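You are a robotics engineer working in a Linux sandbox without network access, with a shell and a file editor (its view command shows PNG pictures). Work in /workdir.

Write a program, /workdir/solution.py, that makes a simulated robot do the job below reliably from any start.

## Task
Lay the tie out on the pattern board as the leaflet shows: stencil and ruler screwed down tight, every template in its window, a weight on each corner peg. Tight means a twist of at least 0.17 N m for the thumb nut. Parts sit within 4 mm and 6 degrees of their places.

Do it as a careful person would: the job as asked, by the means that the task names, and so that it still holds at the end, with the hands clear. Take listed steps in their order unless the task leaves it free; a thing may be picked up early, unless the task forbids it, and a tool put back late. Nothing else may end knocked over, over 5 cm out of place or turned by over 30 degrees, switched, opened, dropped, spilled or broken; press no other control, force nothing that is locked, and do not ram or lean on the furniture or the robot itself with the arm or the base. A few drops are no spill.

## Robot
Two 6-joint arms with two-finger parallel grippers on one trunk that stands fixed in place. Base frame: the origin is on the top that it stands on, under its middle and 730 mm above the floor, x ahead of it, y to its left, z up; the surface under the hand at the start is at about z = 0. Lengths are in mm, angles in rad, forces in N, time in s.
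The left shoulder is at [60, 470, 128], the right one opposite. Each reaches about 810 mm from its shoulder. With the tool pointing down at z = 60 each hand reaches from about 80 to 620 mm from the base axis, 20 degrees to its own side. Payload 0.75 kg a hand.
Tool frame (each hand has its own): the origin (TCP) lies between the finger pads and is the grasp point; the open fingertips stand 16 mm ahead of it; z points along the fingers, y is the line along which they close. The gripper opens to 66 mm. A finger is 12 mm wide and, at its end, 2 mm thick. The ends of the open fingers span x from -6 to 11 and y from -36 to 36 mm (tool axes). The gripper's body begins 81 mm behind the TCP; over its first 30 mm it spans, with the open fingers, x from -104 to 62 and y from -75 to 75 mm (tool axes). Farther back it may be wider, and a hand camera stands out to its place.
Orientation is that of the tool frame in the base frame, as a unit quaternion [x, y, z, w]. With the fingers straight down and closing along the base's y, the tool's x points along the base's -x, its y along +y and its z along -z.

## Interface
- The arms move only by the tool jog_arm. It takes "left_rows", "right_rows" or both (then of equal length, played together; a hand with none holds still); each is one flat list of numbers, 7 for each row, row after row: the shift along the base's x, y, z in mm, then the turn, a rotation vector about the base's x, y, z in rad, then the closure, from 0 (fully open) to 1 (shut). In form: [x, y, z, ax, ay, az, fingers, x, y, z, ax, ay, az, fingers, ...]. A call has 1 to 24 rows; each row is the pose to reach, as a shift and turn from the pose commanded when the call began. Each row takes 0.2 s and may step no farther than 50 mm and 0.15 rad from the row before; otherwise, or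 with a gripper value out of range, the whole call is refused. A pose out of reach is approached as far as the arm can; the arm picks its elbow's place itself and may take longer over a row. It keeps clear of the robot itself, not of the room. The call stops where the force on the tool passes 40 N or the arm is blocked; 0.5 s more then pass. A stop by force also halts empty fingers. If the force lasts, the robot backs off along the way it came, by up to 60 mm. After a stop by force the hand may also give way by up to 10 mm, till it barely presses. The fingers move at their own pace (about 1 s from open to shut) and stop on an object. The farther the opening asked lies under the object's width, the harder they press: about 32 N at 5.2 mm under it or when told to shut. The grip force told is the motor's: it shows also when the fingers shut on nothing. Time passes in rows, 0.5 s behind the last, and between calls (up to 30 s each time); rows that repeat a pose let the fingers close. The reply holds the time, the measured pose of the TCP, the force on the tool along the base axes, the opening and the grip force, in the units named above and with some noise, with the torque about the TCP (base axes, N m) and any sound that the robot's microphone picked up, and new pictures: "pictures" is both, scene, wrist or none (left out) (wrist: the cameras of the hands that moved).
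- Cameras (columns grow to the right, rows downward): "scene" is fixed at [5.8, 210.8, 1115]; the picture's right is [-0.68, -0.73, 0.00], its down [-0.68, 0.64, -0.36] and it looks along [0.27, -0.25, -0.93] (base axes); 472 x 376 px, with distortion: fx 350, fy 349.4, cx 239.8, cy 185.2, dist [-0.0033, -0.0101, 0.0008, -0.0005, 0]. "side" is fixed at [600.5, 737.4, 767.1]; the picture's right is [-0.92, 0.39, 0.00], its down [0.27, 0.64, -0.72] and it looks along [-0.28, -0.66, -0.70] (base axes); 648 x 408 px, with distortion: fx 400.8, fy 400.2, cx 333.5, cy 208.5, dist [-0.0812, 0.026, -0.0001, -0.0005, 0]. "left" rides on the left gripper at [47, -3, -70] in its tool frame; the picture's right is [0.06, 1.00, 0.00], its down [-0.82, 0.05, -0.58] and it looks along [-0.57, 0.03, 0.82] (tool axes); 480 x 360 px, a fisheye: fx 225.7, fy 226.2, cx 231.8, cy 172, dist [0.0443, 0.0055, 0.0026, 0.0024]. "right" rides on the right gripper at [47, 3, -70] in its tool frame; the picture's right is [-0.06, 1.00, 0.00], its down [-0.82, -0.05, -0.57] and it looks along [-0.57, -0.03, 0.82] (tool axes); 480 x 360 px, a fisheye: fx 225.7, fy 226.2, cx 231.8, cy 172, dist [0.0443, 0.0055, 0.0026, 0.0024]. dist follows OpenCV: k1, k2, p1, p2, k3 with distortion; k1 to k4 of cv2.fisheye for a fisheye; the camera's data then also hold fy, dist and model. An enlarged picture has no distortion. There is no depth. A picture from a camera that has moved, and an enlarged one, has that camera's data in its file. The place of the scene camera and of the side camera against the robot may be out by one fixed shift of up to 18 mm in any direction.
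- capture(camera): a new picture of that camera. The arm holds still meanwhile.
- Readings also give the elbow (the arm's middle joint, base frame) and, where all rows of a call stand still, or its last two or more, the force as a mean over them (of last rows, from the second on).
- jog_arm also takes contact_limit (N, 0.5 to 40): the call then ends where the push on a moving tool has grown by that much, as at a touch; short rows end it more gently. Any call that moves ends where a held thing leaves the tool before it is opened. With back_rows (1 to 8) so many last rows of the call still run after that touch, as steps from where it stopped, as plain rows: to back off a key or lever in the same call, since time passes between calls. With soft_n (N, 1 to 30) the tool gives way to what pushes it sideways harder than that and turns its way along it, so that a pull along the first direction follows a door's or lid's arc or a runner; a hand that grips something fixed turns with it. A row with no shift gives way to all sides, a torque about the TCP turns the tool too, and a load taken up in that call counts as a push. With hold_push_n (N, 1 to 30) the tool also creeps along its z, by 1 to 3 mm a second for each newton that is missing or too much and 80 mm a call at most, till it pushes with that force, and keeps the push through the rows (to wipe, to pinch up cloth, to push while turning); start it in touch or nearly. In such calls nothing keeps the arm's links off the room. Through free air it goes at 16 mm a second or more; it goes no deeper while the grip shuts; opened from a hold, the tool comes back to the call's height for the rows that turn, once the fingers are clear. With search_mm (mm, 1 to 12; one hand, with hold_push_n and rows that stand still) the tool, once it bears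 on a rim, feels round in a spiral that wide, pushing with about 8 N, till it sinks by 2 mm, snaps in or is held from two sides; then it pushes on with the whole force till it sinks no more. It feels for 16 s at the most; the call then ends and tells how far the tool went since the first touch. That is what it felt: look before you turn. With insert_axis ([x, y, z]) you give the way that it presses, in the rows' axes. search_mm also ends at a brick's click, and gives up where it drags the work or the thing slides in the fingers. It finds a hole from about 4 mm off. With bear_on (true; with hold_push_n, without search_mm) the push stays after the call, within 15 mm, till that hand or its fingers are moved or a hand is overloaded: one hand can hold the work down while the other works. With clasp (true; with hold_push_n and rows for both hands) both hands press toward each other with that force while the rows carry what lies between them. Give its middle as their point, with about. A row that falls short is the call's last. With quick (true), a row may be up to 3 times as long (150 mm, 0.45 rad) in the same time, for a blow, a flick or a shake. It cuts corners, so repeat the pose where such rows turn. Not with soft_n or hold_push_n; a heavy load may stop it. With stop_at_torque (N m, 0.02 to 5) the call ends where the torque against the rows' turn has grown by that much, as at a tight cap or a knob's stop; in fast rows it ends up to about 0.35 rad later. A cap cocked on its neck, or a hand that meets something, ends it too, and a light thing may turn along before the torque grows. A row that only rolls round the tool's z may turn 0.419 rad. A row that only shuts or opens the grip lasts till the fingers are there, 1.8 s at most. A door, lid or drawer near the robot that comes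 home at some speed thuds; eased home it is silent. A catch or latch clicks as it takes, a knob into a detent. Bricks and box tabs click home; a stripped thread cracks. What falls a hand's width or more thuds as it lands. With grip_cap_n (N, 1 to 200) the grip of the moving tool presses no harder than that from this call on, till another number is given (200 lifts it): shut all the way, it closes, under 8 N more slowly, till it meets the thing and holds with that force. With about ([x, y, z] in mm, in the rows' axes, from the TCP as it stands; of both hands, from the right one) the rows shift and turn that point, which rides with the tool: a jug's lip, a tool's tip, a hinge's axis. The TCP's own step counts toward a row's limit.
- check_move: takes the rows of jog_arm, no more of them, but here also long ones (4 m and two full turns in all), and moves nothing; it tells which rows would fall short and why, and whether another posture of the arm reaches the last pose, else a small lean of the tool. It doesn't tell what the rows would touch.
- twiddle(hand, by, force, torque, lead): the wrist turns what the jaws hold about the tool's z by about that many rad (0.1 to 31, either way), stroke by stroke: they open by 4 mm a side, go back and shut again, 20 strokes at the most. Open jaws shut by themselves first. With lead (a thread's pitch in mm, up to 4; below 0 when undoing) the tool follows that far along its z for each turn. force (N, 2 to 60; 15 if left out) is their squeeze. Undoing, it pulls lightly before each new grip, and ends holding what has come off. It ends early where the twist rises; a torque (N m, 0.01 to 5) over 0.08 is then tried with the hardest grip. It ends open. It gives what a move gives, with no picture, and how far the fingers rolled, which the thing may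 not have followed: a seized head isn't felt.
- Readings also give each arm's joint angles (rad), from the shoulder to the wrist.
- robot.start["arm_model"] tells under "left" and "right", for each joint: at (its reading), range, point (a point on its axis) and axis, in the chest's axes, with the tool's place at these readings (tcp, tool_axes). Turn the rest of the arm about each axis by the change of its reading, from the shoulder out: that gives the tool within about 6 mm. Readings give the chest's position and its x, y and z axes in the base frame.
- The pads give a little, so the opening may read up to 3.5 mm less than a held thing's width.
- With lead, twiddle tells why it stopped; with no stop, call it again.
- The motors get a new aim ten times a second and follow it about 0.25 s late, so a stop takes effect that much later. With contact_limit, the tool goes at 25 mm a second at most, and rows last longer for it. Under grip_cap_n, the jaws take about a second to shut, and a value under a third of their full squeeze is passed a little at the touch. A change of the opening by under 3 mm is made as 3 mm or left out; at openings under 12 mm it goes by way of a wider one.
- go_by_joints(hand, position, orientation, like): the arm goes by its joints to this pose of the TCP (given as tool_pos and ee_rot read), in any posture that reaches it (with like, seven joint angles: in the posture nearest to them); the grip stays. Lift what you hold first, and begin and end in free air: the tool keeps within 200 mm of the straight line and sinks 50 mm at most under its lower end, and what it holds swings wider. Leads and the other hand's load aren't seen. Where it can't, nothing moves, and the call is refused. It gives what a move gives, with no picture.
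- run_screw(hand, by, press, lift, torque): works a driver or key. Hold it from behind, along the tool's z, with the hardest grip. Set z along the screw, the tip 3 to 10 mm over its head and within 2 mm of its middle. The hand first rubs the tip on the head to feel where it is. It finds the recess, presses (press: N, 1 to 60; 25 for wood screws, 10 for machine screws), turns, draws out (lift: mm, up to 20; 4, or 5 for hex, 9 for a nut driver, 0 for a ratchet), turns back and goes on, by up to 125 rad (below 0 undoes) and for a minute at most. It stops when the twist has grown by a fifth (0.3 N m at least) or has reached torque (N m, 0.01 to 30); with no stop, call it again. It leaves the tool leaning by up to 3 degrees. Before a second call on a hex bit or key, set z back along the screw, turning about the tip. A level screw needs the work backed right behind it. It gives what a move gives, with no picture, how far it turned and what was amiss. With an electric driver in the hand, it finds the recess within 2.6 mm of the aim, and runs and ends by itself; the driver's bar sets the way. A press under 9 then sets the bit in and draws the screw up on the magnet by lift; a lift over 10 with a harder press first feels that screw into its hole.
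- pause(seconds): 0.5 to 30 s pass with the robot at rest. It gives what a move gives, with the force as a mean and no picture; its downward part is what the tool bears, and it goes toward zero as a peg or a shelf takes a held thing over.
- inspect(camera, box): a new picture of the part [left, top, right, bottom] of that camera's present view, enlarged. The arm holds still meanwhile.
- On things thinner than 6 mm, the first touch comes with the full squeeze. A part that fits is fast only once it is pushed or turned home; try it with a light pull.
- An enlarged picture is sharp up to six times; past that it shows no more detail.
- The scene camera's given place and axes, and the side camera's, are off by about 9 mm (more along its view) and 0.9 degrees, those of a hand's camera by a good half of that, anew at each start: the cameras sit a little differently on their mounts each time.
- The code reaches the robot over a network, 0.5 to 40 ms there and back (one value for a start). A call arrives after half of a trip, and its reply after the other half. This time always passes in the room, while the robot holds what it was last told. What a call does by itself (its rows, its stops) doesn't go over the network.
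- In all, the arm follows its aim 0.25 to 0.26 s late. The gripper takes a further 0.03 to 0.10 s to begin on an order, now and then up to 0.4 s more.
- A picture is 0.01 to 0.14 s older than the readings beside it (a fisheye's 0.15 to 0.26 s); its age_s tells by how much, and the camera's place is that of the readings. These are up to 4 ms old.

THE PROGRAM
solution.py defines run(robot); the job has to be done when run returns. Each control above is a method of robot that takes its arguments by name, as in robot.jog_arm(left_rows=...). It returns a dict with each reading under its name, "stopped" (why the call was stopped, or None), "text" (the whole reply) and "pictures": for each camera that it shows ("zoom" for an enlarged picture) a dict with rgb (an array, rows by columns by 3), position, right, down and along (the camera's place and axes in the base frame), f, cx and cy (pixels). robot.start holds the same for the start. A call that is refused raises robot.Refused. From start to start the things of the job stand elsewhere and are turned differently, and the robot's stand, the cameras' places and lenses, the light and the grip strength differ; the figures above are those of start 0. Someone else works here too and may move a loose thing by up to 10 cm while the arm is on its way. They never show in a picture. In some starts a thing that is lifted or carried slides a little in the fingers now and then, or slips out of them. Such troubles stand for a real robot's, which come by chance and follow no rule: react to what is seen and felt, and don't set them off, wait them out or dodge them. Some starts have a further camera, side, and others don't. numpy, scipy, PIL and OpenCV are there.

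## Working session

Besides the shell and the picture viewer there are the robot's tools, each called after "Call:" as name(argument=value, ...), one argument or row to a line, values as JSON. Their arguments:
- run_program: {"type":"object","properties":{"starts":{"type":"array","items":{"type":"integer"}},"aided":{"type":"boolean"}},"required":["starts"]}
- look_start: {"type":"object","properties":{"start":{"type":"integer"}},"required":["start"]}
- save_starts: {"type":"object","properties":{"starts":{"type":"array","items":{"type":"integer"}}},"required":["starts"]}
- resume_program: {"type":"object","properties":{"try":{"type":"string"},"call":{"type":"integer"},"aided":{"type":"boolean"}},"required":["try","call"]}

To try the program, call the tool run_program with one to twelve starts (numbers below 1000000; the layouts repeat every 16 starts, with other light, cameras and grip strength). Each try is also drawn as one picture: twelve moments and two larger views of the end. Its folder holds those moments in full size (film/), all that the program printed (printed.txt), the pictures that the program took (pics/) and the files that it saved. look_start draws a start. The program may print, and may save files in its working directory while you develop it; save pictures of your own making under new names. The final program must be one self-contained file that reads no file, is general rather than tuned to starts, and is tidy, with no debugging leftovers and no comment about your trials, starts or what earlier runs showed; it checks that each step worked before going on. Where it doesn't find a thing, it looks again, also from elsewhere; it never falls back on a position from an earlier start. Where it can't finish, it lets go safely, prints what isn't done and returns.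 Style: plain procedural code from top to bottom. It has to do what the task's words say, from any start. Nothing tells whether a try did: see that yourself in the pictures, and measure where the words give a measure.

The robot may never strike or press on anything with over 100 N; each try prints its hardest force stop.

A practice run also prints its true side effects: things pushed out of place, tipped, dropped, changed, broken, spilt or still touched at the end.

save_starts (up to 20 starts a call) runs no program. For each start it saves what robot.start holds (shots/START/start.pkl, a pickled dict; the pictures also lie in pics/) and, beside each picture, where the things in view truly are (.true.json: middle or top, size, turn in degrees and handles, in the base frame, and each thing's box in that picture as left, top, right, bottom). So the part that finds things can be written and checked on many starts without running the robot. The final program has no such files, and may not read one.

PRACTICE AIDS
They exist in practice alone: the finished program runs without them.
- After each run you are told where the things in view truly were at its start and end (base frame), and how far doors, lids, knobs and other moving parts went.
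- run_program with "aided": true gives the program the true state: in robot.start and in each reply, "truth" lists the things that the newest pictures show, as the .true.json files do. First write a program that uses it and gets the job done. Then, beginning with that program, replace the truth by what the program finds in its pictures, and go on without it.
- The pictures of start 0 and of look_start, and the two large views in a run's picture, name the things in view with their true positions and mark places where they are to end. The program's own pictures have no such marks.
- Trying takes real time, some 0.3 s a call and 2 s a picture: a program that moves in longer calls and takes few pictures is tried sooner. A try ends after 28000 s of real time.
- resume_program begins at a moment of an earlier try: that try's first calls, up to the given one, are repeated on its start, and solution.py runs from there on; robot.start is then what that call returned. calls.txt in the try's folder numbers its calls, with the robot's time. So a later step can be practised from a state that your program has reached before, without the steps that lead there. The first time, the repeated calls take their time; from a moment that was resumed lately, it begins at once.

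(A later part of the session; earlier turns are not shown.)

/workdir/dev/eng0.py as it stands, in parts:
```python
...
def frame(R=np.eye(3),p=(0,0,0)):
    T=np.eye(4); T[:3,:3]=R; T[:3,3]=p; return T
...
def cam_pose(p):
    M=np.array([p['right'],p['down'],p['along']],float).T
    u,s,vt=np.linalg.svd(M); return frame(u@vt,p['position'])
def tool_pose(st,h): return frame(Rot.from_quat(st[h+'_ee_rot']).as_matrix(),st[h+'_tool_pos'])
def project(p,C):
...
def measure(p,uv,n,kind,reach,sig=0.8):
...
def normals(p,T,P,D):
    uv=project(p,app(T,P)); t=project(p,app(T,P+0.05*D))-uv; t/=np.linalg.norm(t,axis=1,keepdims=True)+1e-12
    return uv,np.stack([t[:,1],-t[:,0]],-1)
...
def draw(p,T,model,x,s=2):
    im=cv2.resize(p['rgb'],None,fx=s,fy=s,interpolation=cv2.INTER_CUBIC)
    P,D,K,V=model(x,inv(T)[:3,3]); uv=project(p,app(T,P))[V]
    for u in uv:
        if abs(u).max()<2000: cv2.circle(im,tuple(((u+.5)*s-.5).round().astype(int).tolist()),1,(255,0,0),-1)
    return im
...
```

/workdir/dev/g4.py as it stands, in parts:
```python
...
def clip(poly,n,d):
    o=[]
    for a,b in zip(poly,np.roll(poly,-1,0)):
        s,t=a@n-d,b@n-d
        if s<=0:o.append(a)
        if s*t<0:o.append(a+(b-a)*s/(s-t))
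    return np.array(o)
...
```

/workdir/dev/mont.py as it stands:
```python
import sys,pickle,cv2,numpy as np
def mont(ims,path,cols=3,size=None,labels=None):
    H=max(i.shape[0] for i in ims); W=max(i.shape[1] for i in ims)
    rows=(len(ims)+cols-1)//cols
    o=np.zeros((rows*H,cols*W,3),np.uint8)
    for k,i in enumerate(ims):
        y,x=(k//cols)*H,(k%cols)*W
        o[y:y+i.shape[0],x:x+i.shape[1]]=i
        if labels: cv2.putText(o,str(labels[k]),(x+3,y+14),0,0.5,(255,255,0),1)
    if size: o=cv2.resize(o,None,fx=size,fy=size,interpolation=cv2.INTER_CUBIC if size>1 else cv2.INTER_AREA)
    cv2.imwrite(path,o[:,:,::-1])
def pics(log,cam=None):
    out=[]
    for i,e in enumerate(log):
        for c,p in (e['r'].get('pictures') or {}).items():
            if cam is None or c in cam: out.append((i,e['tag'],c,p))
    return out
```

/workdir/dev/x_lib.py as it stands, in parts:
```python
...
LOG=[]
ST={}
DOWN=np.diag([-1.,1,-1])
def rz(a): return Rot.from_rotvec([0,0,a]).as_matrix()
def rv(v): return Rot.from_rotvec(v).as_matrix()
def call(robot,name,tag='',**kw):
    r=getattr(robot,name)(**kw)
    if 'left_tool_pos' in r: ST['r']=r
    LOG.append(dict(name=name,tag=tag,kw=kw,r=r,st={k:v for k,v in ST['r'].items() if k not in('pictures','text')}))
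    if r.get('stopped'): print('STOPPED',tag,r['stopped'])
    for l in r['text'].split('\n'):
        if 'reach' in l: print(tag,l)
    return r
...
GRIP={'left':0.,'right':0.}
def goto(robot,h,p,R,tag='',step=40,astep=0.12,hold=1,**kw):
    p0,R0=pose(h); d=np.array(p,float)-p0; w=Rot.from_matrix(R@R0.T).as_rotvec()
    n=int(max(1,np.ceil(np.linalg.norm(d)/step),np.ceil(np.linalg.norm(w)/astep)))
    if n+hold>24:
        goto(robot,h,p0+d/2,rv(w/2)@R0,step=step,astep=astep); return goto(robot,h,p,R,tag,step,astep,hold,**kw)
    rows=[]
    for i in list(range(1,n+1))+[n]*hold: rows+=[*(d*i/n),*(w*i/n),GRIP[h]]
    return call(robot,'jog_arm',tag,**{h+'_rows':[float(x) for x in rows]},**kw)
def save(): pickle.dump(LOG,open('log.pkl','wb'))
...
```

View /workdir/v/a.png

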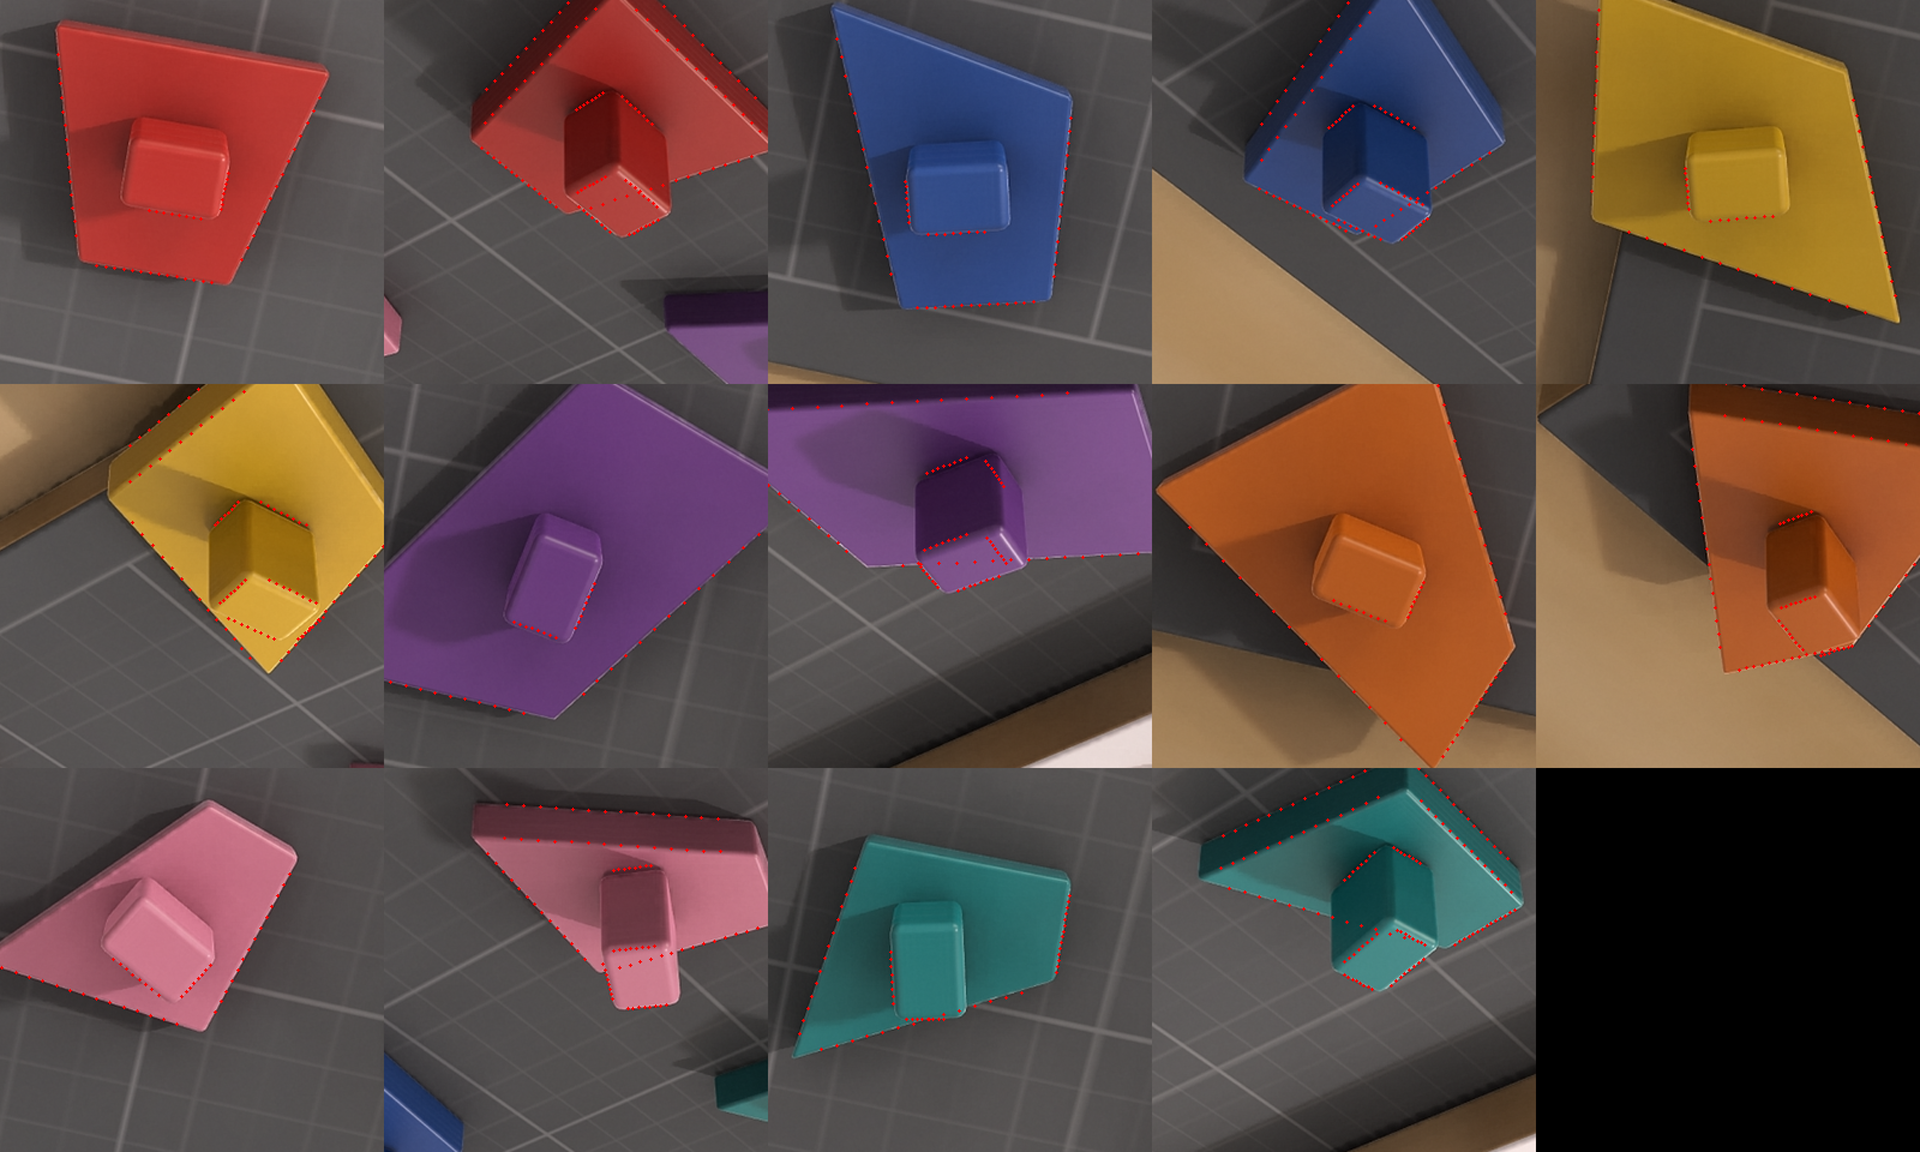

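```bash
cd /workdir
cat > dev/e3.py <<'EOF'
def grip(robot,h,c,tag='grip'):
    GRIP[h]=c
    return call(robot,'jog_arm',tag,**{h+'_rows':[0,0,0,0,0,0,c]*2})
def run(robot):
    ST['r']=robot.start
    LOG.append(dict(name='start',tag='start',kw={},r=robot.start,st=robot.start))
    b=np.array([t for t in robot.start['truth'] if t['name']=='pattern board'][0]['centre']); b[2]=21
    rng=np.random.default_rng(1)
    goto(robot,'left',[330,420,220],DOWN)
    for h in('right','left'):
        s=1 if h=='left' else -1
        goto(robot,h,[300,b[1]+s*80,160],rz(-s*0.9)@DOWN)
        goto(robot,h,[330,b[1]+s*80,75],rz(-s*0.9)@DOWN)
        for c in (0,0.4,0.8,0):
            grip(robot,h,c)
            call(robot,'capture','fing',camera=h)
            call(robot,'inspect','fing',camera=h,box=[112,90,352,330])
        goto(robot,h,[330,b[1]+s*80,120],rz(-s*0.9)@DOWN)
        sh=np.array([60,s*470,128.])
        n=0
        while n<36:
            tgt=b+[rng.uniform(-70,50),s*rng.uniform(-40,150),0]
            az=np.arctan2(tgt[1]-sh[1],tgt[0]-sh[0])
            lean=rv(rz(az)@[rng.uniform(-.3,.3),-rng.uniform(-0.15,0.55),0])
            R=lean@rz(az+rng.uniform(-1.9,1.9))@DOWN
            p=tgt-R@(np.array([47,0,-70.])+np.array([-0.57,0,0.82])*rng.uniform(170,270))
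            w=p-R[:,2]*200
            if p[2]<85 or np.linalg.norm(w-sh)>585 or p[0]>440 or p[0]<200: continue
            goto(robot,h,p,R,'cal',pictures='wrist'); n+=1
        p=b+[-40,s*90,80]; R=rz(-s*0.9)@DOWN
        goto(robot,h,p,R,'cal',pictures='wrist')
        for d in [(1,0,0)]*3+[(-1,0,0)]*4+[(0,1,0)]*3+[(0,-1,0)]*4+[(0,0,-4)]*2+[(0,0,4)]*2:
            call(robot,'jog_arm','step',**{h+'_rows':[*d,0,0,0,0]*2},pictures='wrist')
        goto(robot,h,[330,s*420,200],DOWN)
    save()
EOF
cat dev/x_lib.py dev/e3.py > solution.py
```

```text
(no output)
```

Call:
run_program(
  starts=[4,8,12],
  aided=true,
)

```text
start 4: the program ran to its end; ended at 284 s after 146 calls; force stops 0; side effects: none; picture: runs/006_start4/film.png
truly, at the start (base frame, mm): pattern board middle [395.0, -10.0, 28.0], turned -90.0 degrees; tie stencil middle [385.0, 374.0, 21.0], turned 90.0 degrees; guide ruler middle [230.0, -10.0, 20.0], turned -90.0 degrees; knot template middle [405.0, -357.0, 21.0], turned 32.0 degrees; upper blade template middle [504.0, -268.0, 21.0], turned -78.0 degrees; middle blade template middle [310.0, -408.0, 21.0], turned -80.0 degrees; lower blade template middle [310.0, -260.0, 21.0], turned -100.0 degrees; tip template middle [407.0, -444.0, 21.0], turned -105.0 degrees; collar template middle [524.0, -335.0, 19.0], turned 21.0 degrees; collar template middle [391.0, -265.0, 21.0], turned -75.0 degrees; pattern weight middle [228.0, 175.0, 20.0], turned -90.0 degrees; pattern weight middle [228.0, -195.0, 20.0], turned -90.0 degrees; pattern weight middle [228.0, -285.0, 20.0], turned -90.0 degrees; pattern weight middle [228.0, -375.0, 20.0], turned -90.0 degrees; thumb nut middle [81.0, 293.0, 8.0], turned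 171.0 degrees; thumb nut middle [261.0, 390.0, 17.0], turned 60.0 degrees
truly, at the end (base frame, mm): pattern board middle [395.0, -10.0, 28.0], turned -90.0 degrees; tie stencil middle [385.0, 374.0, 21.0], turned 90.0 degrees; guide ruler middle [230.0, -10.0, 20.0], turned -90.0 degrees; knot template middle [405.0, -357.0, 21.0], turned 32.0 degrees; upper blade template middle [504.0, -268.0, 21.0], turned -78.0 degrees; middle blade template middle [310.0, -408.0, 21.0], turned -80.0 degrees; lower blade template middle [310.0, -260.0, 21.0], turned -100.0 degrees; tip template middle [407.0, -444.0, 21.0], turned -105.0 degrees; collar template middle [524.0, -335.0, 19.0], turned 21.0 degrees; collar template middle [391.0, -265.0, 21.0], turned -75.0 degrees; pattern weight middle [228.0, 175.0, 20.0], turned -90.0 degrees; pattern weight middle [228.0, -195.0, 20.0], turned -90.0 degrees; pattern weight middle [228.0, -285.0, 20.0], turned -90.0 degrees; pattern weight middle [228.0, -375.0, 20.0], turned -90.0 degrees; thumb nut middle [81.0, 293.0, 8.0], turned 171.0 degrees; thumb nut middle [261.0, 390.0, 17.0], turned 60.0 degrees
cal right hand out of reach, approached as far as the arm can: row 15 (row 15: joint 6 at its end (1 is at the shoulder); short by 3.0 mm and 0.105 rad)
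cal right hand out of reach, approached as far as the arm can: row 1 (row 1: joint 6 at its end (1 is at the shoulder); short by 5.0 mm and 0.105 rad)

start 8: the program ran to its end; ended at 286 s after 146 calls; force stops 0; side effects: none; picture: runs/006_start8/film.png
truly, at the start (base frame, mm): pattern board middle [403.0, -11.0, 28.0], turned -90.0 degrees; tie stencil middle [455.0, 364.0, 21.0], turned -27.0 degrees; guide ruler middle [238.0, -11.0, 20.0], turned -90.0 degrees; knot template middle [398.0, -338.0, 21.0], turned -70.0 degrees; upper blade template middle [476.0, -263.0, 21.0], turned -105.0 degrees; middle blade template middle [343.0, -418.0, 21.0], turned 110.0 degrees; lower blade template middle [317.0, -261.0, 21.0], turned -100.0 degrees; tip template middle [503.0, -464.0, 18.0], turned -113.0 degrees; collar template middle [482.0, -336.0, 21.0], turned -110.0 degrees; collar template middle [398.0, -250.0, 21.0], turned -52.0 degrees; pattern weight middle [236.0, 174.0, 20.0], turned -90.0 degrees; pattern weight middle [235.0, -196.0, 20.0], turned -90.0 degrees; pattern weight middle [235.0, -286.0, 20.0], turned -90.0 degrees; pattern weight middle [235.0, -376.0, 20.0], turned -90.0 degrees; thumb nut middle [228.0, 419.0, 17.0], turned -22.0 degrees; thumb nut middle [140.0, 124.0, 8.0], turned 47.0 degrees
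truly, at the end (base frame, mm): pattern board middle [403.0, -11.0, 28.0], turned -90.0 degrees; tie stencil middle [455.0, 364.0, 21.0], turned -27.0 degrees; guide ruler middle [238.0, -11.0, 20.0], turned -90.0 degrees; knot template middle [398.0, -338.0, 21.0], turned -70.0 degrees; upper blade template middle [476.0, -263.0, 21.0], turned -105.0 degrees; middle blade template middle [343.0, -418.0, 21.0], turned 110.0 degrees; lower blade template middle [317.0, -261.0, 21.0], turned -100.0 degrees; tip template middle [503.0, -464.0, 18.0], turned -113.0 degrees; collar template middle [482.0, -336.0, 21.0], turned -110.0 degrees; collar template middle [398.0, -250.0, 21.0], turned -52.0 degrees; pattern weight middle [236.0, 174.0, 20.0], turned -90.0 degrees; pattern weight middle [235.0, -196.0, 20.0], turned -90.0 degrees; pattern weight middle [235.0, -286.0, 20.0], turned -90.0 degrees; pattern weight middle [235.0, -376.0, 20.0], turned -90.0 degrees; thumb nut middle [228.0, 419.0, 17.0], turned -22.0 degrees; thumb nut middle [140.0, 124.0, 8.0], turned 47.0 degrees
cal right hand out of reach, approached as far as the arm can: row 15 (row 15: joint 6 at its end (1 is at the shoulder); short by 3.0 mm and 0.105 rad)
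cal right hand out of reach, approached as far as the arm can: row 1 (row 1: joint 6 at its end (1 is at the shoulder); short by 5.0 mm and 0.105 rad)

start 12: the program ran to its end; ended at 288 s after 146 calls; force stops 0; side effects: none; picture: runs/006_start12/film.png
truly, at the start (base frame, mm): pattern board middle [402.0, -1.0, 28.0], turned -90.0 degrees; tie stencil middle [497.0, 316.0, 21.0], turned -3.0 degrees; guide ruler middle [237.0, 0.0, 20.0], turned -90.0 degrees; knot template middle [496.0, -453.0, 18.0], turned 5.0 degrees; upper blade template middle [474.0, -254.0, 21.0], turned -105.0 degrees; middle blade template middle [314.0, -398.0, 21.0], turned -80.0 degrees; lower blade template middle [315.0, -251.0, 21.0], turned -100.0 degrees; tip template middle [409.0, -429.0, 21.0], turned 46.0 degrees; collar template middle [479.0, -327.0, 21.0], turned -110.0 degrees; collar template middle [408.0, -320.0, 21.0], turned -127.0 degrees; pattern weight middle [236.0, 185.0, 20.0], turned -90.0 degrees; pattern weight middle [233.0, -185.0, 20.0], turned -90.0 degrees; pattern weight middle [233.0, -275.0, 20.0], turned -90.0 degrees; pattern weight middle [232.0, -365.0, 20.0], turned -90.0 degrees; thumb nut middle [162.0, 304.0, 8.0], turned 138.0 degrees; thumb nut middle [55.0, 298.0, 8.0], turned 167.0 degrees
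truly, at the end (base frame, mm): pattern board middle [402.0, -1.0, 28.0], turned -90.0 degrees; tie stencil middle [497.0, 316.0, 21.0], turned -3.0 degrees; guide ruler middle [237.0, 0.0, 20.0], turned -90.0 degrees; knot template middle [496.0, -453.0, 18.0], turned 5.0 degrees; upper blade template middle [474.0, -254.0, 21.0], turned -105.0 degrees; middle blade template middle [314.0, -398.0, 21.0], turned -80.0 degrees; lower blade template middle [315.0, -251.0, 21.0], turned -100.0 degrees; tip template middle [409.0, -429.0, 21.0], turned 46.0 degrees; collar template middle [479.0, -327.0, 21.0], turned -110.0 degrees; collar template middle [408.0, -320.0, 21.0], turned -127.0 degrees; pattern weight middle [236.0, 185.0, 20.0], turned -90.0 degrees; pattern weight middle [233.0, -185.0, 20.0], turned -90.0 degrees; pattern weight middle [233.0, -275.0, 20.0], turned -90.0 degrees; pattern weight middle [232.0, -365.0, 20.0], turned -90.0 degrees; thumb nut middle [162.0, 304.0, 8.0], turned 138.0 degrees; thumb nut middle [55.0, 298.0, 8.0], turned 167.0 degrees
cal right hand out of reach, approached as far as the arm can: row 15 (row 15: joint 6 at its end (1 is at the shoulder); short by 4.0 mm and 0.122 rad)
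cal right hand out of reach, approached as far as the arm can: row 1 (row 1: joint 6 at its end (1 is at the shoulder); short by 5.0 mm and 0.105 rad)
```

```bash
ls /workdir/runs
```

```text
002_start2
003_start0
004_start0
005_start3
006_start12
006_start4
006_start8
```

```bash
cd /workdir; cat > dev/g5.py <<'EOF'
import sys; sys.path.insert(0,'dev')
from mont import *; from eng0 import *
L=pickle.load(open('runs/006_start12/log.pkl','rb'))
P=[x for x in pics(L) if x[1]=='fing' and x[2]=='left'][:3]
def gam(a): return (255*(a/255.)**0.55).astype(np.uint8)
ims=[]
for i,t,c,p in P:
    im=cv2.resize(gam(p['rgb']),None,fx=2,fy=2,interpolation=cv2.INTER_CUBIC); ims.append(im); print(L[i]['st']['left_gripper_width'])
    print((inv(tool_pose(L[i]['st'],'left'))@cam_pose(p)).round(3))
mont(ims,'v/a.png',2)
EOF
python3 dev/g5.py
```

```text
66.0
[[ 6.0000e-02 -8.1500e-01 -5.7600e-01  4.8123e+01]
 [ 9.9800e-01  5.0000e-02  3.4000e-02 -2.7390e+00]
 [ 1.0000e-03 -5.7700e-01  8.1700e-01 -6.9042e+01]
 [ 0.0000e+00  0.0000e+00  0.0000e+00  1.0000e+00]]
40.0
[[ 6.1000e-02 -8.1500e-01 -5.7600e-01  4.8008e+01]
 [ 9.9800e-01  4.9000e-02  3.5000e-02 -2.9840e+00]
 [-0.0000e+00 -5.7700e-01  8.1700e-01 -6.9150e+01]
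 [ 0.0000e+00  0.0000e+00  0.0000e+00  1.0000e+00]]
12.8
[[ 6.1000e-02 -8.1600e-01 -5.7600e-01  4.7928e+01]
 [ 9.9800e-01  4.9000e-02  3.5000e-02 -3.0450e+00]
 [-0.0000e+00 -5.7700e-01  8.1700e-01 -6.9249e+01]
 [ 0.0000e+00  0.0000e+00  0.0000e+00  1.0000e+00]]
```

View /workdir/v/a.png

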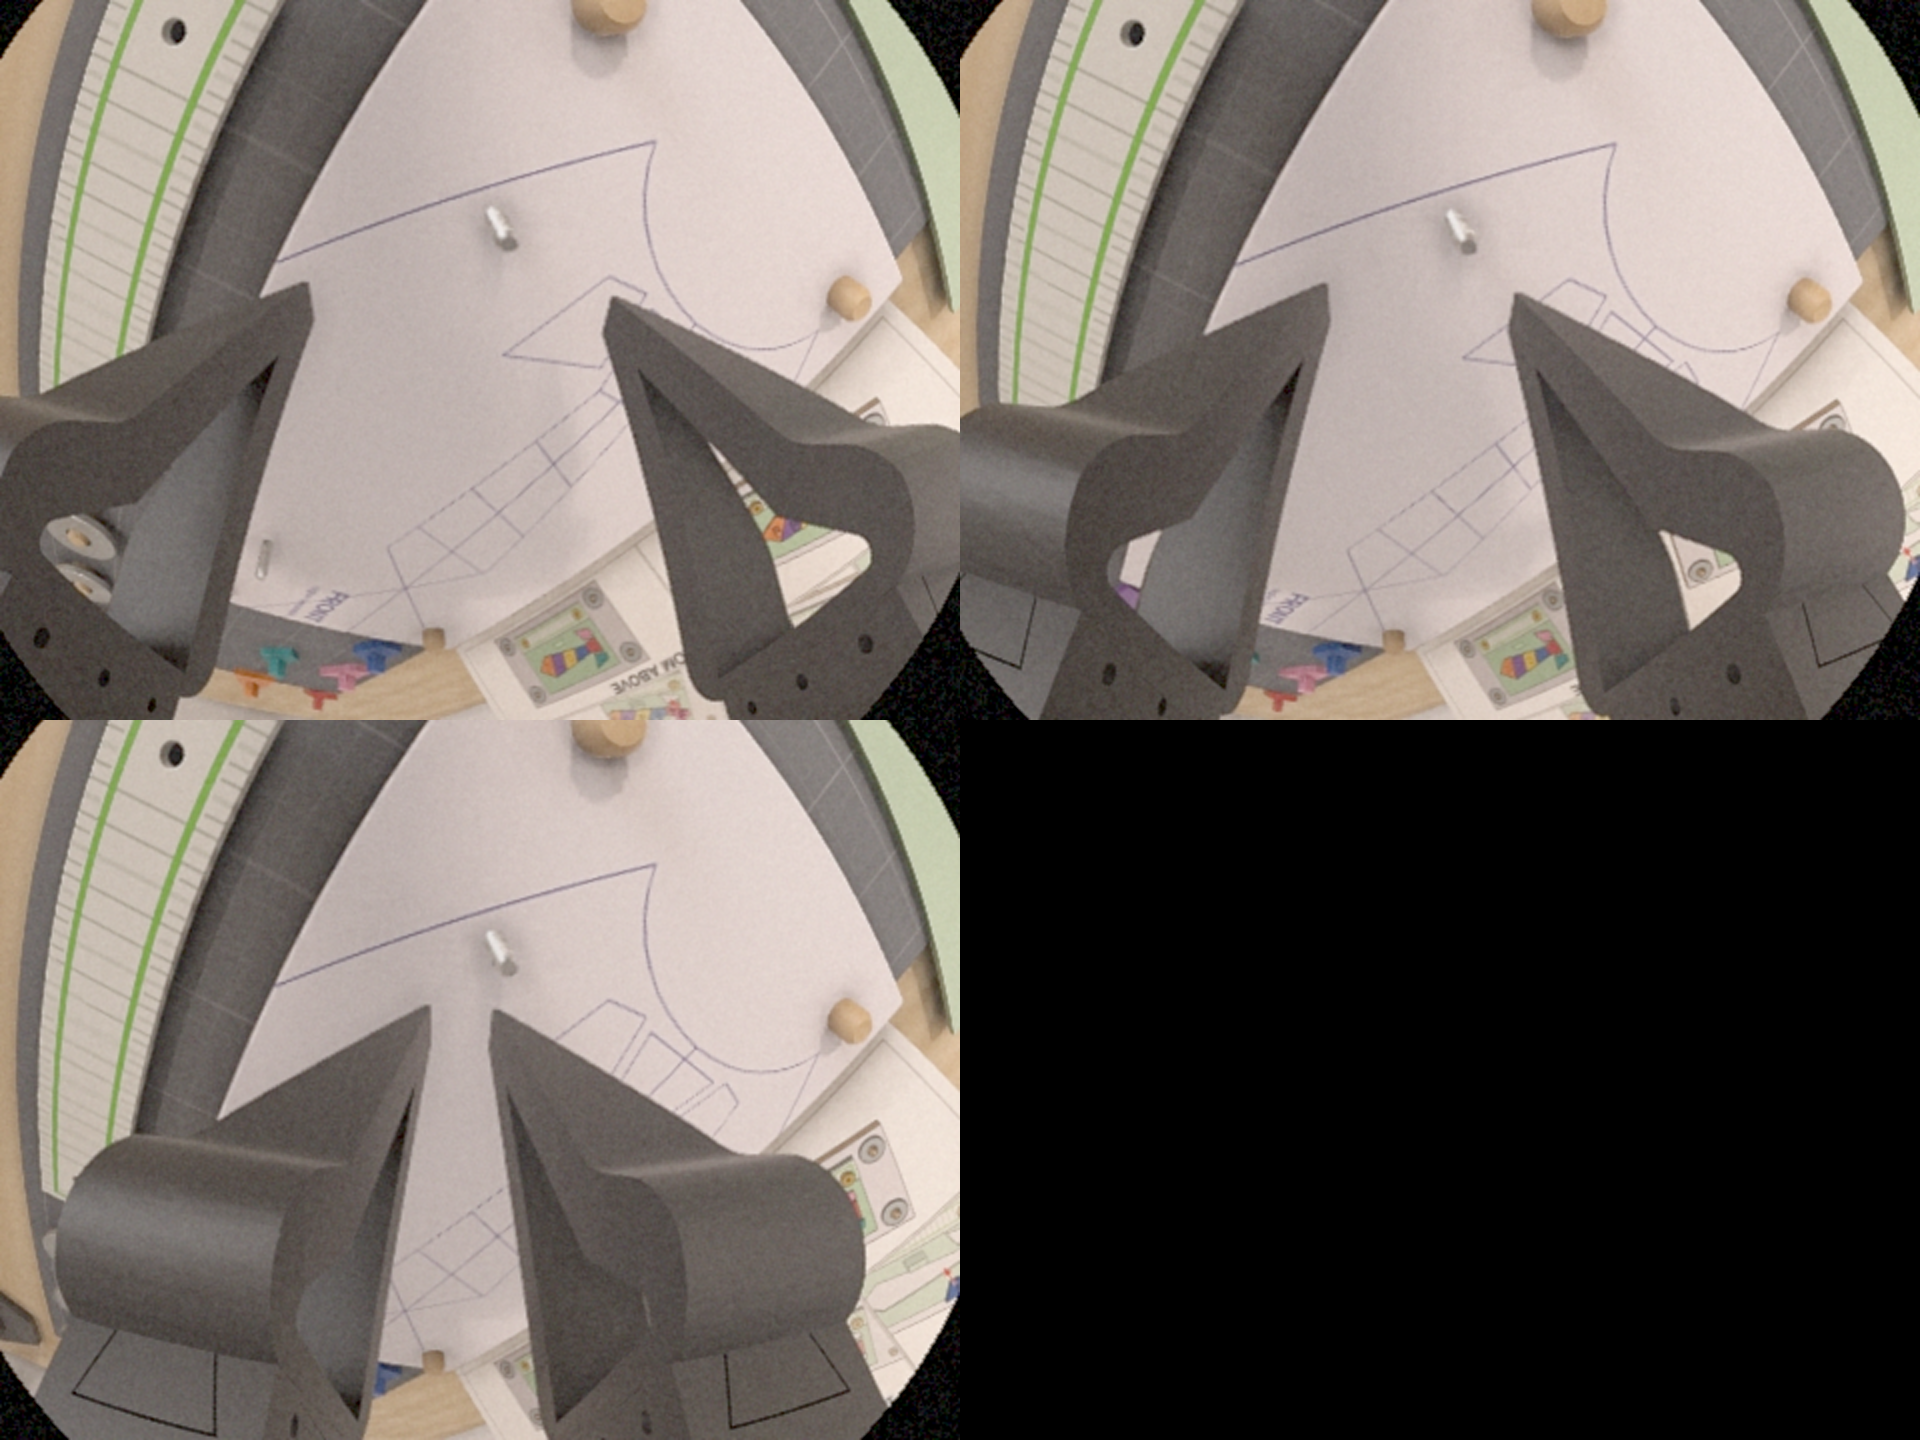

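```bash
cd /workdir; cat > dev/g6.py <<'EOF'
import sys; sys.path.insert(0,'dev')
from mont import *; from eng0 import *
np.set_printoptions(suppress=True,precision=2,linewidth=160)
L=pickle.load(open('runs/006_start12/log.pkl','rb'))
P=[x for x in pics(L) if x[1]=='fing' and x[2]=='left'][:3]; p=P[0][3]
X=inv(tool_pose(L[P[0][0]]['st'],'left'))@cam_pose(p)
w=[66,40,12.8]
F={'near':[[(307,283),(365,284),(429,285)],[(612,297),(558,293),(494,290)]],
'far':[[(313,318),(369,320),(431,325)],[(604,331),(551,329),(489,327)]],
'apex':[[(277,358),(342,362),(415,362)],[(639,368),(576,368),(508,366)]],
'wbot':[[(187,668),(266,688),(358,695)],[(721,672),(644,690),(557,698)]],
'hole':[[(104,678),(202,707)],[(802,682),(715,706)]],
'neck':[[(130,422),(218,434),(338,445)],[(792,443),(700,448),(597,451)]],
'bulge':[[(2,520),(106,530),(272,560)],[(914,545),(823,555),(686,565)]],
'wbul':[[(40,547),(147,572),(297,600)],[(871,557),(782,578),(648,590)]],
}
for k,v in F.items():
  for s,uv in zip((-1,1),v):
    uv=(np.array(uv)+.5)/2-.5
    r=least_squares(lambda q:(project(p,app(inv(X),[q+[0,s*a/2,0] for a in w[:len(uv)]]))-uv).ravel(),[0,0,0.])
    print(k,s,r.x,np.abs(r.fun).max().round(1))
EOF
python3 dev/g6.py
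```

```text
near -1 [ 3.2  -1.16 15.22] 0.7
near 1 [ 2.77  0.08 16.33] 0.7
far -1 [-5.27 -0.47 13.92] 0.6
far 1 [-5.52 -0.33 14.73] 0.6
apex -1 [-2.89 -2.38 -3.78] 1.3
apex 1 [-3.53  2.18 -1.57] 1.0
wbot -1 [-22.71  -7.05 -55.91] 1.7
wbot 1 [-20.87   7.95 -55.61] 1.3
hole -1 [ -4.16  -7.23 -63.3 ] 0.2
hole 1 [ -4.     8.45 -62.37] 0.2
neck -1 [ 12.62  -7.52 -38.02] 1.2
neck 1 [ 13.38   6.87 -37.83] 2.4
bulge -1 [ 19.68  -7.84 -55.95] 7.9
bulge 1 [ 19.58   8.69 -55.94] 6.0
wbul -1 [ 14.07  -7.15 -56.01] 2.3
wbul 1 [ 14.73   7.72 -55.04] 2.2
```

```bash
cd /workdir; cat > dev/g7.py <<'EOF'
import sys; sys.path.insert(0,'dev')
from mont import *; from eng0 import *
np.set_printoptions(suppress=True,precision=2,linewidth=160)
x0=np.array([4.3,0,2.0, -17.,6.0, 11.,28., 16.])
def model(x,w):
    a,yi,yo,fx,fy,nx,ny,zo=x; A=Acc()
    for s in(-1,1):
        f=lambda X,Y,Z:[X,s*(w/2+Y),Z]
        if w>25: A.seg(f(a,yi,16),f(-a,yi,16),8,m=.15)
        else: A.seg(f(a,yi,16),f(-a,yi,16),8,m=.15,v=False)
        A.seg(f(-a,yi,16),f(fx,fy,-45),30,m=.04,v=w>5)
        A.seg(f(a,yo,zo),f(nx,ny,-30),30,m=.04)
    return A.out()
G=[]
for run in('005_start3','006_start4','006_start8','006_start12'):
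    L=pickle.load(open(f'runs/{run}/log.pkl','rb'))
    for h in('left','right'):
        V=[]
        for i,t,c,p in pics(L):
            if t=='fing' and L[i]['kw']['camera']==h and L[i]['st'][h+'_gripper_width']>5: V.append((p,L[i]['st'][h+'_gripper_width'],inv(tool_pose(L[i]['st'],h))@cam_pose(p)))
        X0=V[0][2]; p,w,_=V[0]; P,D,K,Vv=model(x0,w)
        g=cv2.GaussianBlur(np.log(p['rgb'].mean(-1).astype(np.float32)+20),(0,0),2); gx,gy=cv2.Sobel(g,5,1,0),cv2.Sobel(g,5,0,1)
        uv,nn=normals(p,inv(X0),P,D); sg=np.r_[np.tile([-1]*8+[-1]*30+[1]*30,1),np.tile([1]*8+[1]*30+[-1]*30,1)]
        d=np.stack(np.meshgrid(np.arange(-12,12.1,1),np.arange(-12,12.1,1),np.arange(-22,22.1,1.5)),-1).reshape(-1,3)
        U=project(p,app(inv(X0),P)[None]-d[:,None]).astype(np.float32)
        sc=np.abs(cv2.remap(gx,U[...,0],U[...,1],1)*nn[:,0]+cv2.remap(gy,U[...,0],U[...,1],1)*nn[:,1]).sum(1)
        G.append([run,h,V,X0,X0@frame(p=d[sc.argmax()])])
x=x0.copy()
for reach in(10,8,6,4,3,2,2):
    M=[]
    for run,h,V,X0,X in G:
        m=[]
        for p,w,_ in V:
            P,D,K,Vv=model(x,w); uv,nn=normals(p,inv(X),P,D); d,ok=measure(p,uv,nn,K,reach); ok&=Vv; m.append((ok,(uv+d[:,None]*nn)[ok],nn[ok]))
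        M.append(m)
    def res(v):
        o=[(v[:8]-x0)*[0,100,0,0,0,0,0,100]]
        for i,(g,m) in enumerate(zip(G,M)):
            X=g[4]@dT(v[8+6*i:14+6*i]*[1,1,1,.01,.01,.01])
            for (p,w,_),(ok,q,nn) in zip(g[2],m): o.append(((project(p,app(inv(X),model(v[:8],w)[0][ok]))-q)*nn).sum(1))
            o.append(np.degrees(Rot.from_matrix(g[3][:3,:3].T@X[:3,:3]).as_rotvec())*0.8)
        return np.concatenate(o)
    r=least_squares(res,np.r_[x,np.zeros(6*len(G))],loss='soft_l1' if reach>3 else 'cauchy',f_scale=0.5,max_nfev=6)
    x=r.x[:8]
    for i,g in enumerate(G): g[4]=g[4]@dT(r.x[8+6*i:14+6*i]*[1,1,1,.01,.01,.01])
    print(x,np.median(np.abs(r.fun)))
for run,h,V,X0,X in G: print(run,h,X[:3,3]-X0[:3,3],(inv(X0)@X)[:3,3],np.degrees(Rot.from_matrix(X[:3,:3]@X0[:3,:3].T).as_rotvec()))
pickle.dump({(g[0],g[1]):g[4] for g in G},open('dev/mounts.pkl','wb'))
mont([draw(g[2][k][0],inv(g[4]),lambda x,c:model(x,g[2][k][1]),x,1) for g in G[2:6] for k in(1,5)],'v/a.png',4,0.9)
EOF
time python3 dev/g7.py
```

```text
[  4.43   1.23   0.4  -18.62   4.04  11.63  25.87  16.  ] 1.0018840821327144
[  4.81   0.39   1.72 -24.23   5.07  14.09  20.54  16.  ] 0.38983181830080826
[  5.18   0.52   1.61 -25.03   5.39  14.37  20.49  16.  ] 0.29749916195171433
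[  5.16   0.51   1.62 -25.21   5.47  14.33  20.52  16.  ] 0.26363021887076327
[  4.94  -0.06   1.81 -27.15   6.11  14.17  21.81  16.  ] 0.19599627990328983
[  4.93  -0.07   1.83 -27.28   6.18  14.14  21.98  16.  ] 0.19481973236088548
[  4.94  -0.07   1.83 -27.25   6.18  14.16  21.99  16.  ] 0.19296317403532817
005_start3 left [-6.44  2.41 -5.84] [ 2.04  8.73 -1.  ] [-0.1  -0.2   0.13]
005_start3 right [ 0.87 -1.8  -7.01] [-1.84  3.42 -6.17] [-0.6  -0.04  0.07]
006_start4 left [-5.4  -4.14  6.11] [-4.46  0.71  7.96] [-0.21  0.01 -0.3 ]
006_start4 right [-16.47  -3.49  13.72] [-2.49  5.73 20.8 ] [ 0.09 -0.48  0.26]
006_start8 left [-1.33  0.13 -0.36] [0.05 1.3  0.47] [-0.26 -0.65 -0.46]
006_start8 right [-4.09  0.38 -5.38] [ 0.61  6.42 -2.07] [ 0.46 -0.32  0.08]
006_start12 left [ 0.56 -0.88  0.16] [-0.84 -0.59 -0.22] [-0.91  0.76  0.01]
006_start12 right [-8.05 -3.47 -1.4 ] [-2.96  7.57  3.58] [ 0.4  -0.25 -0.1 ]
real	0m23.663s
user	0m25.881s
sys	0m0.679s
```

View /workdir/v/a.png

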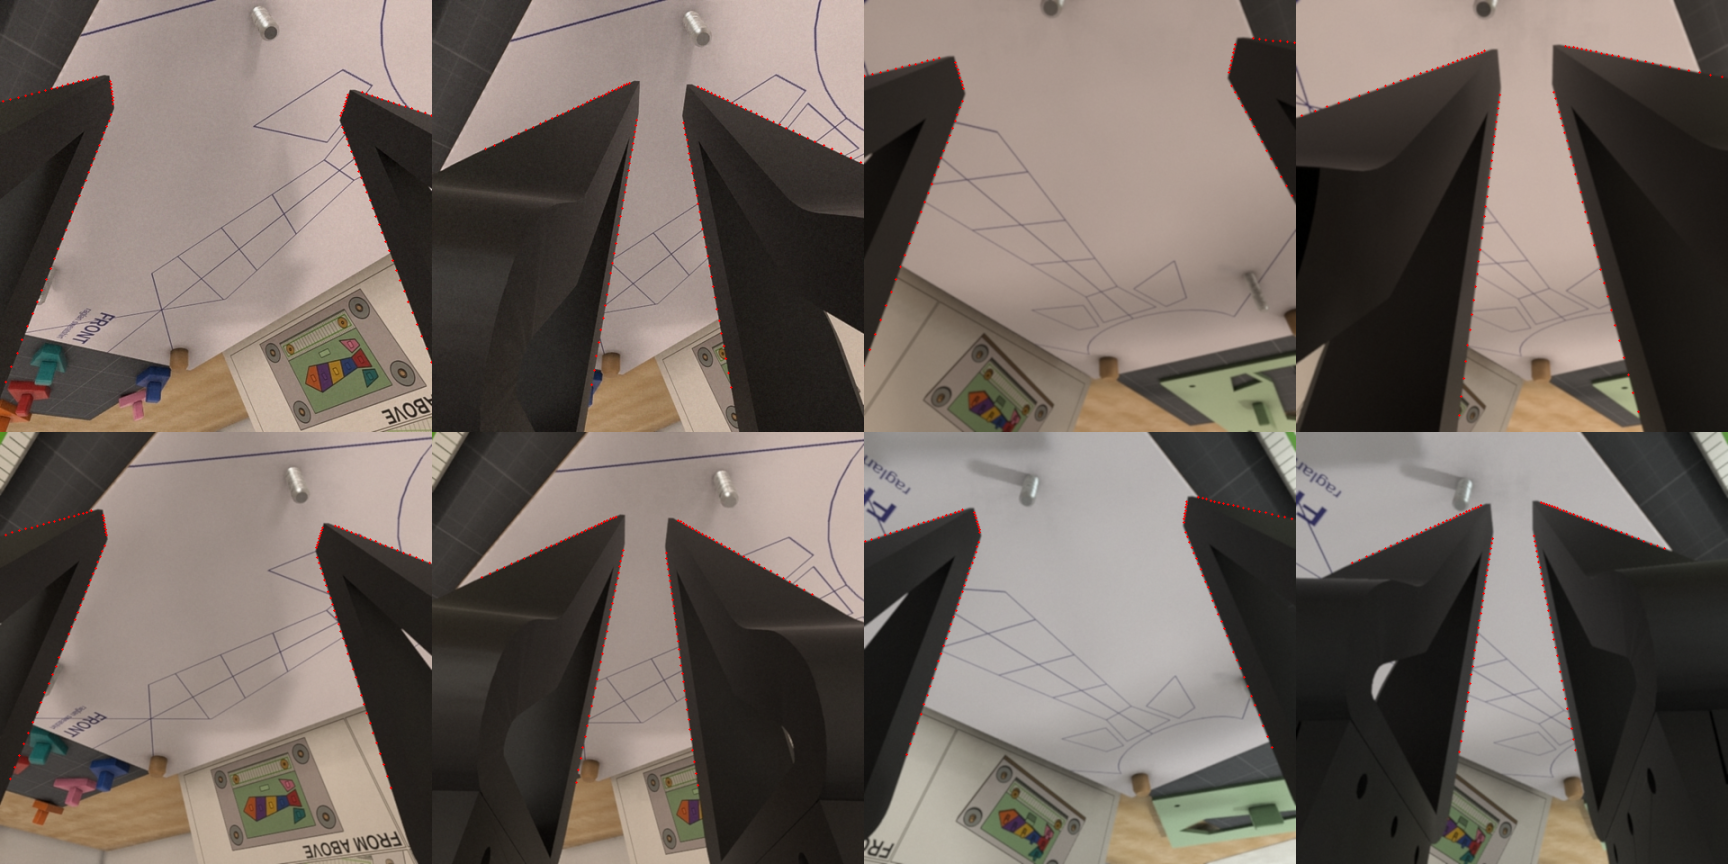

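```bash
cd /workdir; cat > dev/c1.py <<'EOF'
import sys,json; sys.path.insert(0,'dev')
from mont import *; from eng0 import *
import matplotlib; matplotlib.use('Agg'); import matplotlib.pyplot as plt
fig,ax=plt.subplots(1,2,figsize=(18,9))
rng=np.random.default_rng(0)
for i in range(16):
    s=pickle.load(open(f'shots/{i}/start.pkl','rb'))
    for c,p in s['pictures'].items():
        im=cv2.GaussianBlur(p['rgb'].astype(np.float32),(0,0),.8); th=json.load(open(f'shots/{i}/pics/000_{c}.true.json'))['things']
        px=[im.reshape(-1,3)[rng.integers(0,im.size//3,150)]]
        for t in th:
            l,tp,r,b=t['box']
            if 'board' in t['name'] or 'ruler' in t['name']: continue
            x=np.clip((l+r)/2+rng.uniform(-.22,.22,12)*(r-l),0,im.shape[1]-1).astype(int); y=np.clip((tp+b)/2+rng.uniform(-.22,.22,12)*(b-tp),0,im.shape[0]-1).astype(int)
            px.append(im[y,x])
            if 'nut' in t['name']: q=im[y,x]; l=np.log(q+8); ax[0].scatter(l[:,0]-l[:,1],l[:,2]-l[:,1],c='k',s=3,marker='+',zorder=5)
        q=np.vstack(px); q=q[q.max(1)>25]; l=np.log(q+8)
        ax[0].scatter(l[:,0]-l[:,1],l[:,2]-l[:,1],c=np.clip(q/255,0,1),s=5)
        h=cv2.cvtColor(q[None]/255,cv2.COLOR_RGB2HSV)[0]
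        ax[1].scatter((h[:,0]+60)%360-60,h[:,1],c=np.clip(q/255,0,1),s=5)
for a in ax: a.grid()
plt.tight_layout(); plt.savefig('v/a.png',dpi=90)
EOF
python3 dev/c1.py
```

```text
Traceback (most recent call last):
  File "/workdir/dev/c1.py", line 3, in <module>
    import matplotlib; matplotlib.use('Agg'); import matplotlib.pyplot as plt
    ^^^^^^^^^^^^^^^^^
ModuleNotFoundError: No module named 'matplotlib'
```

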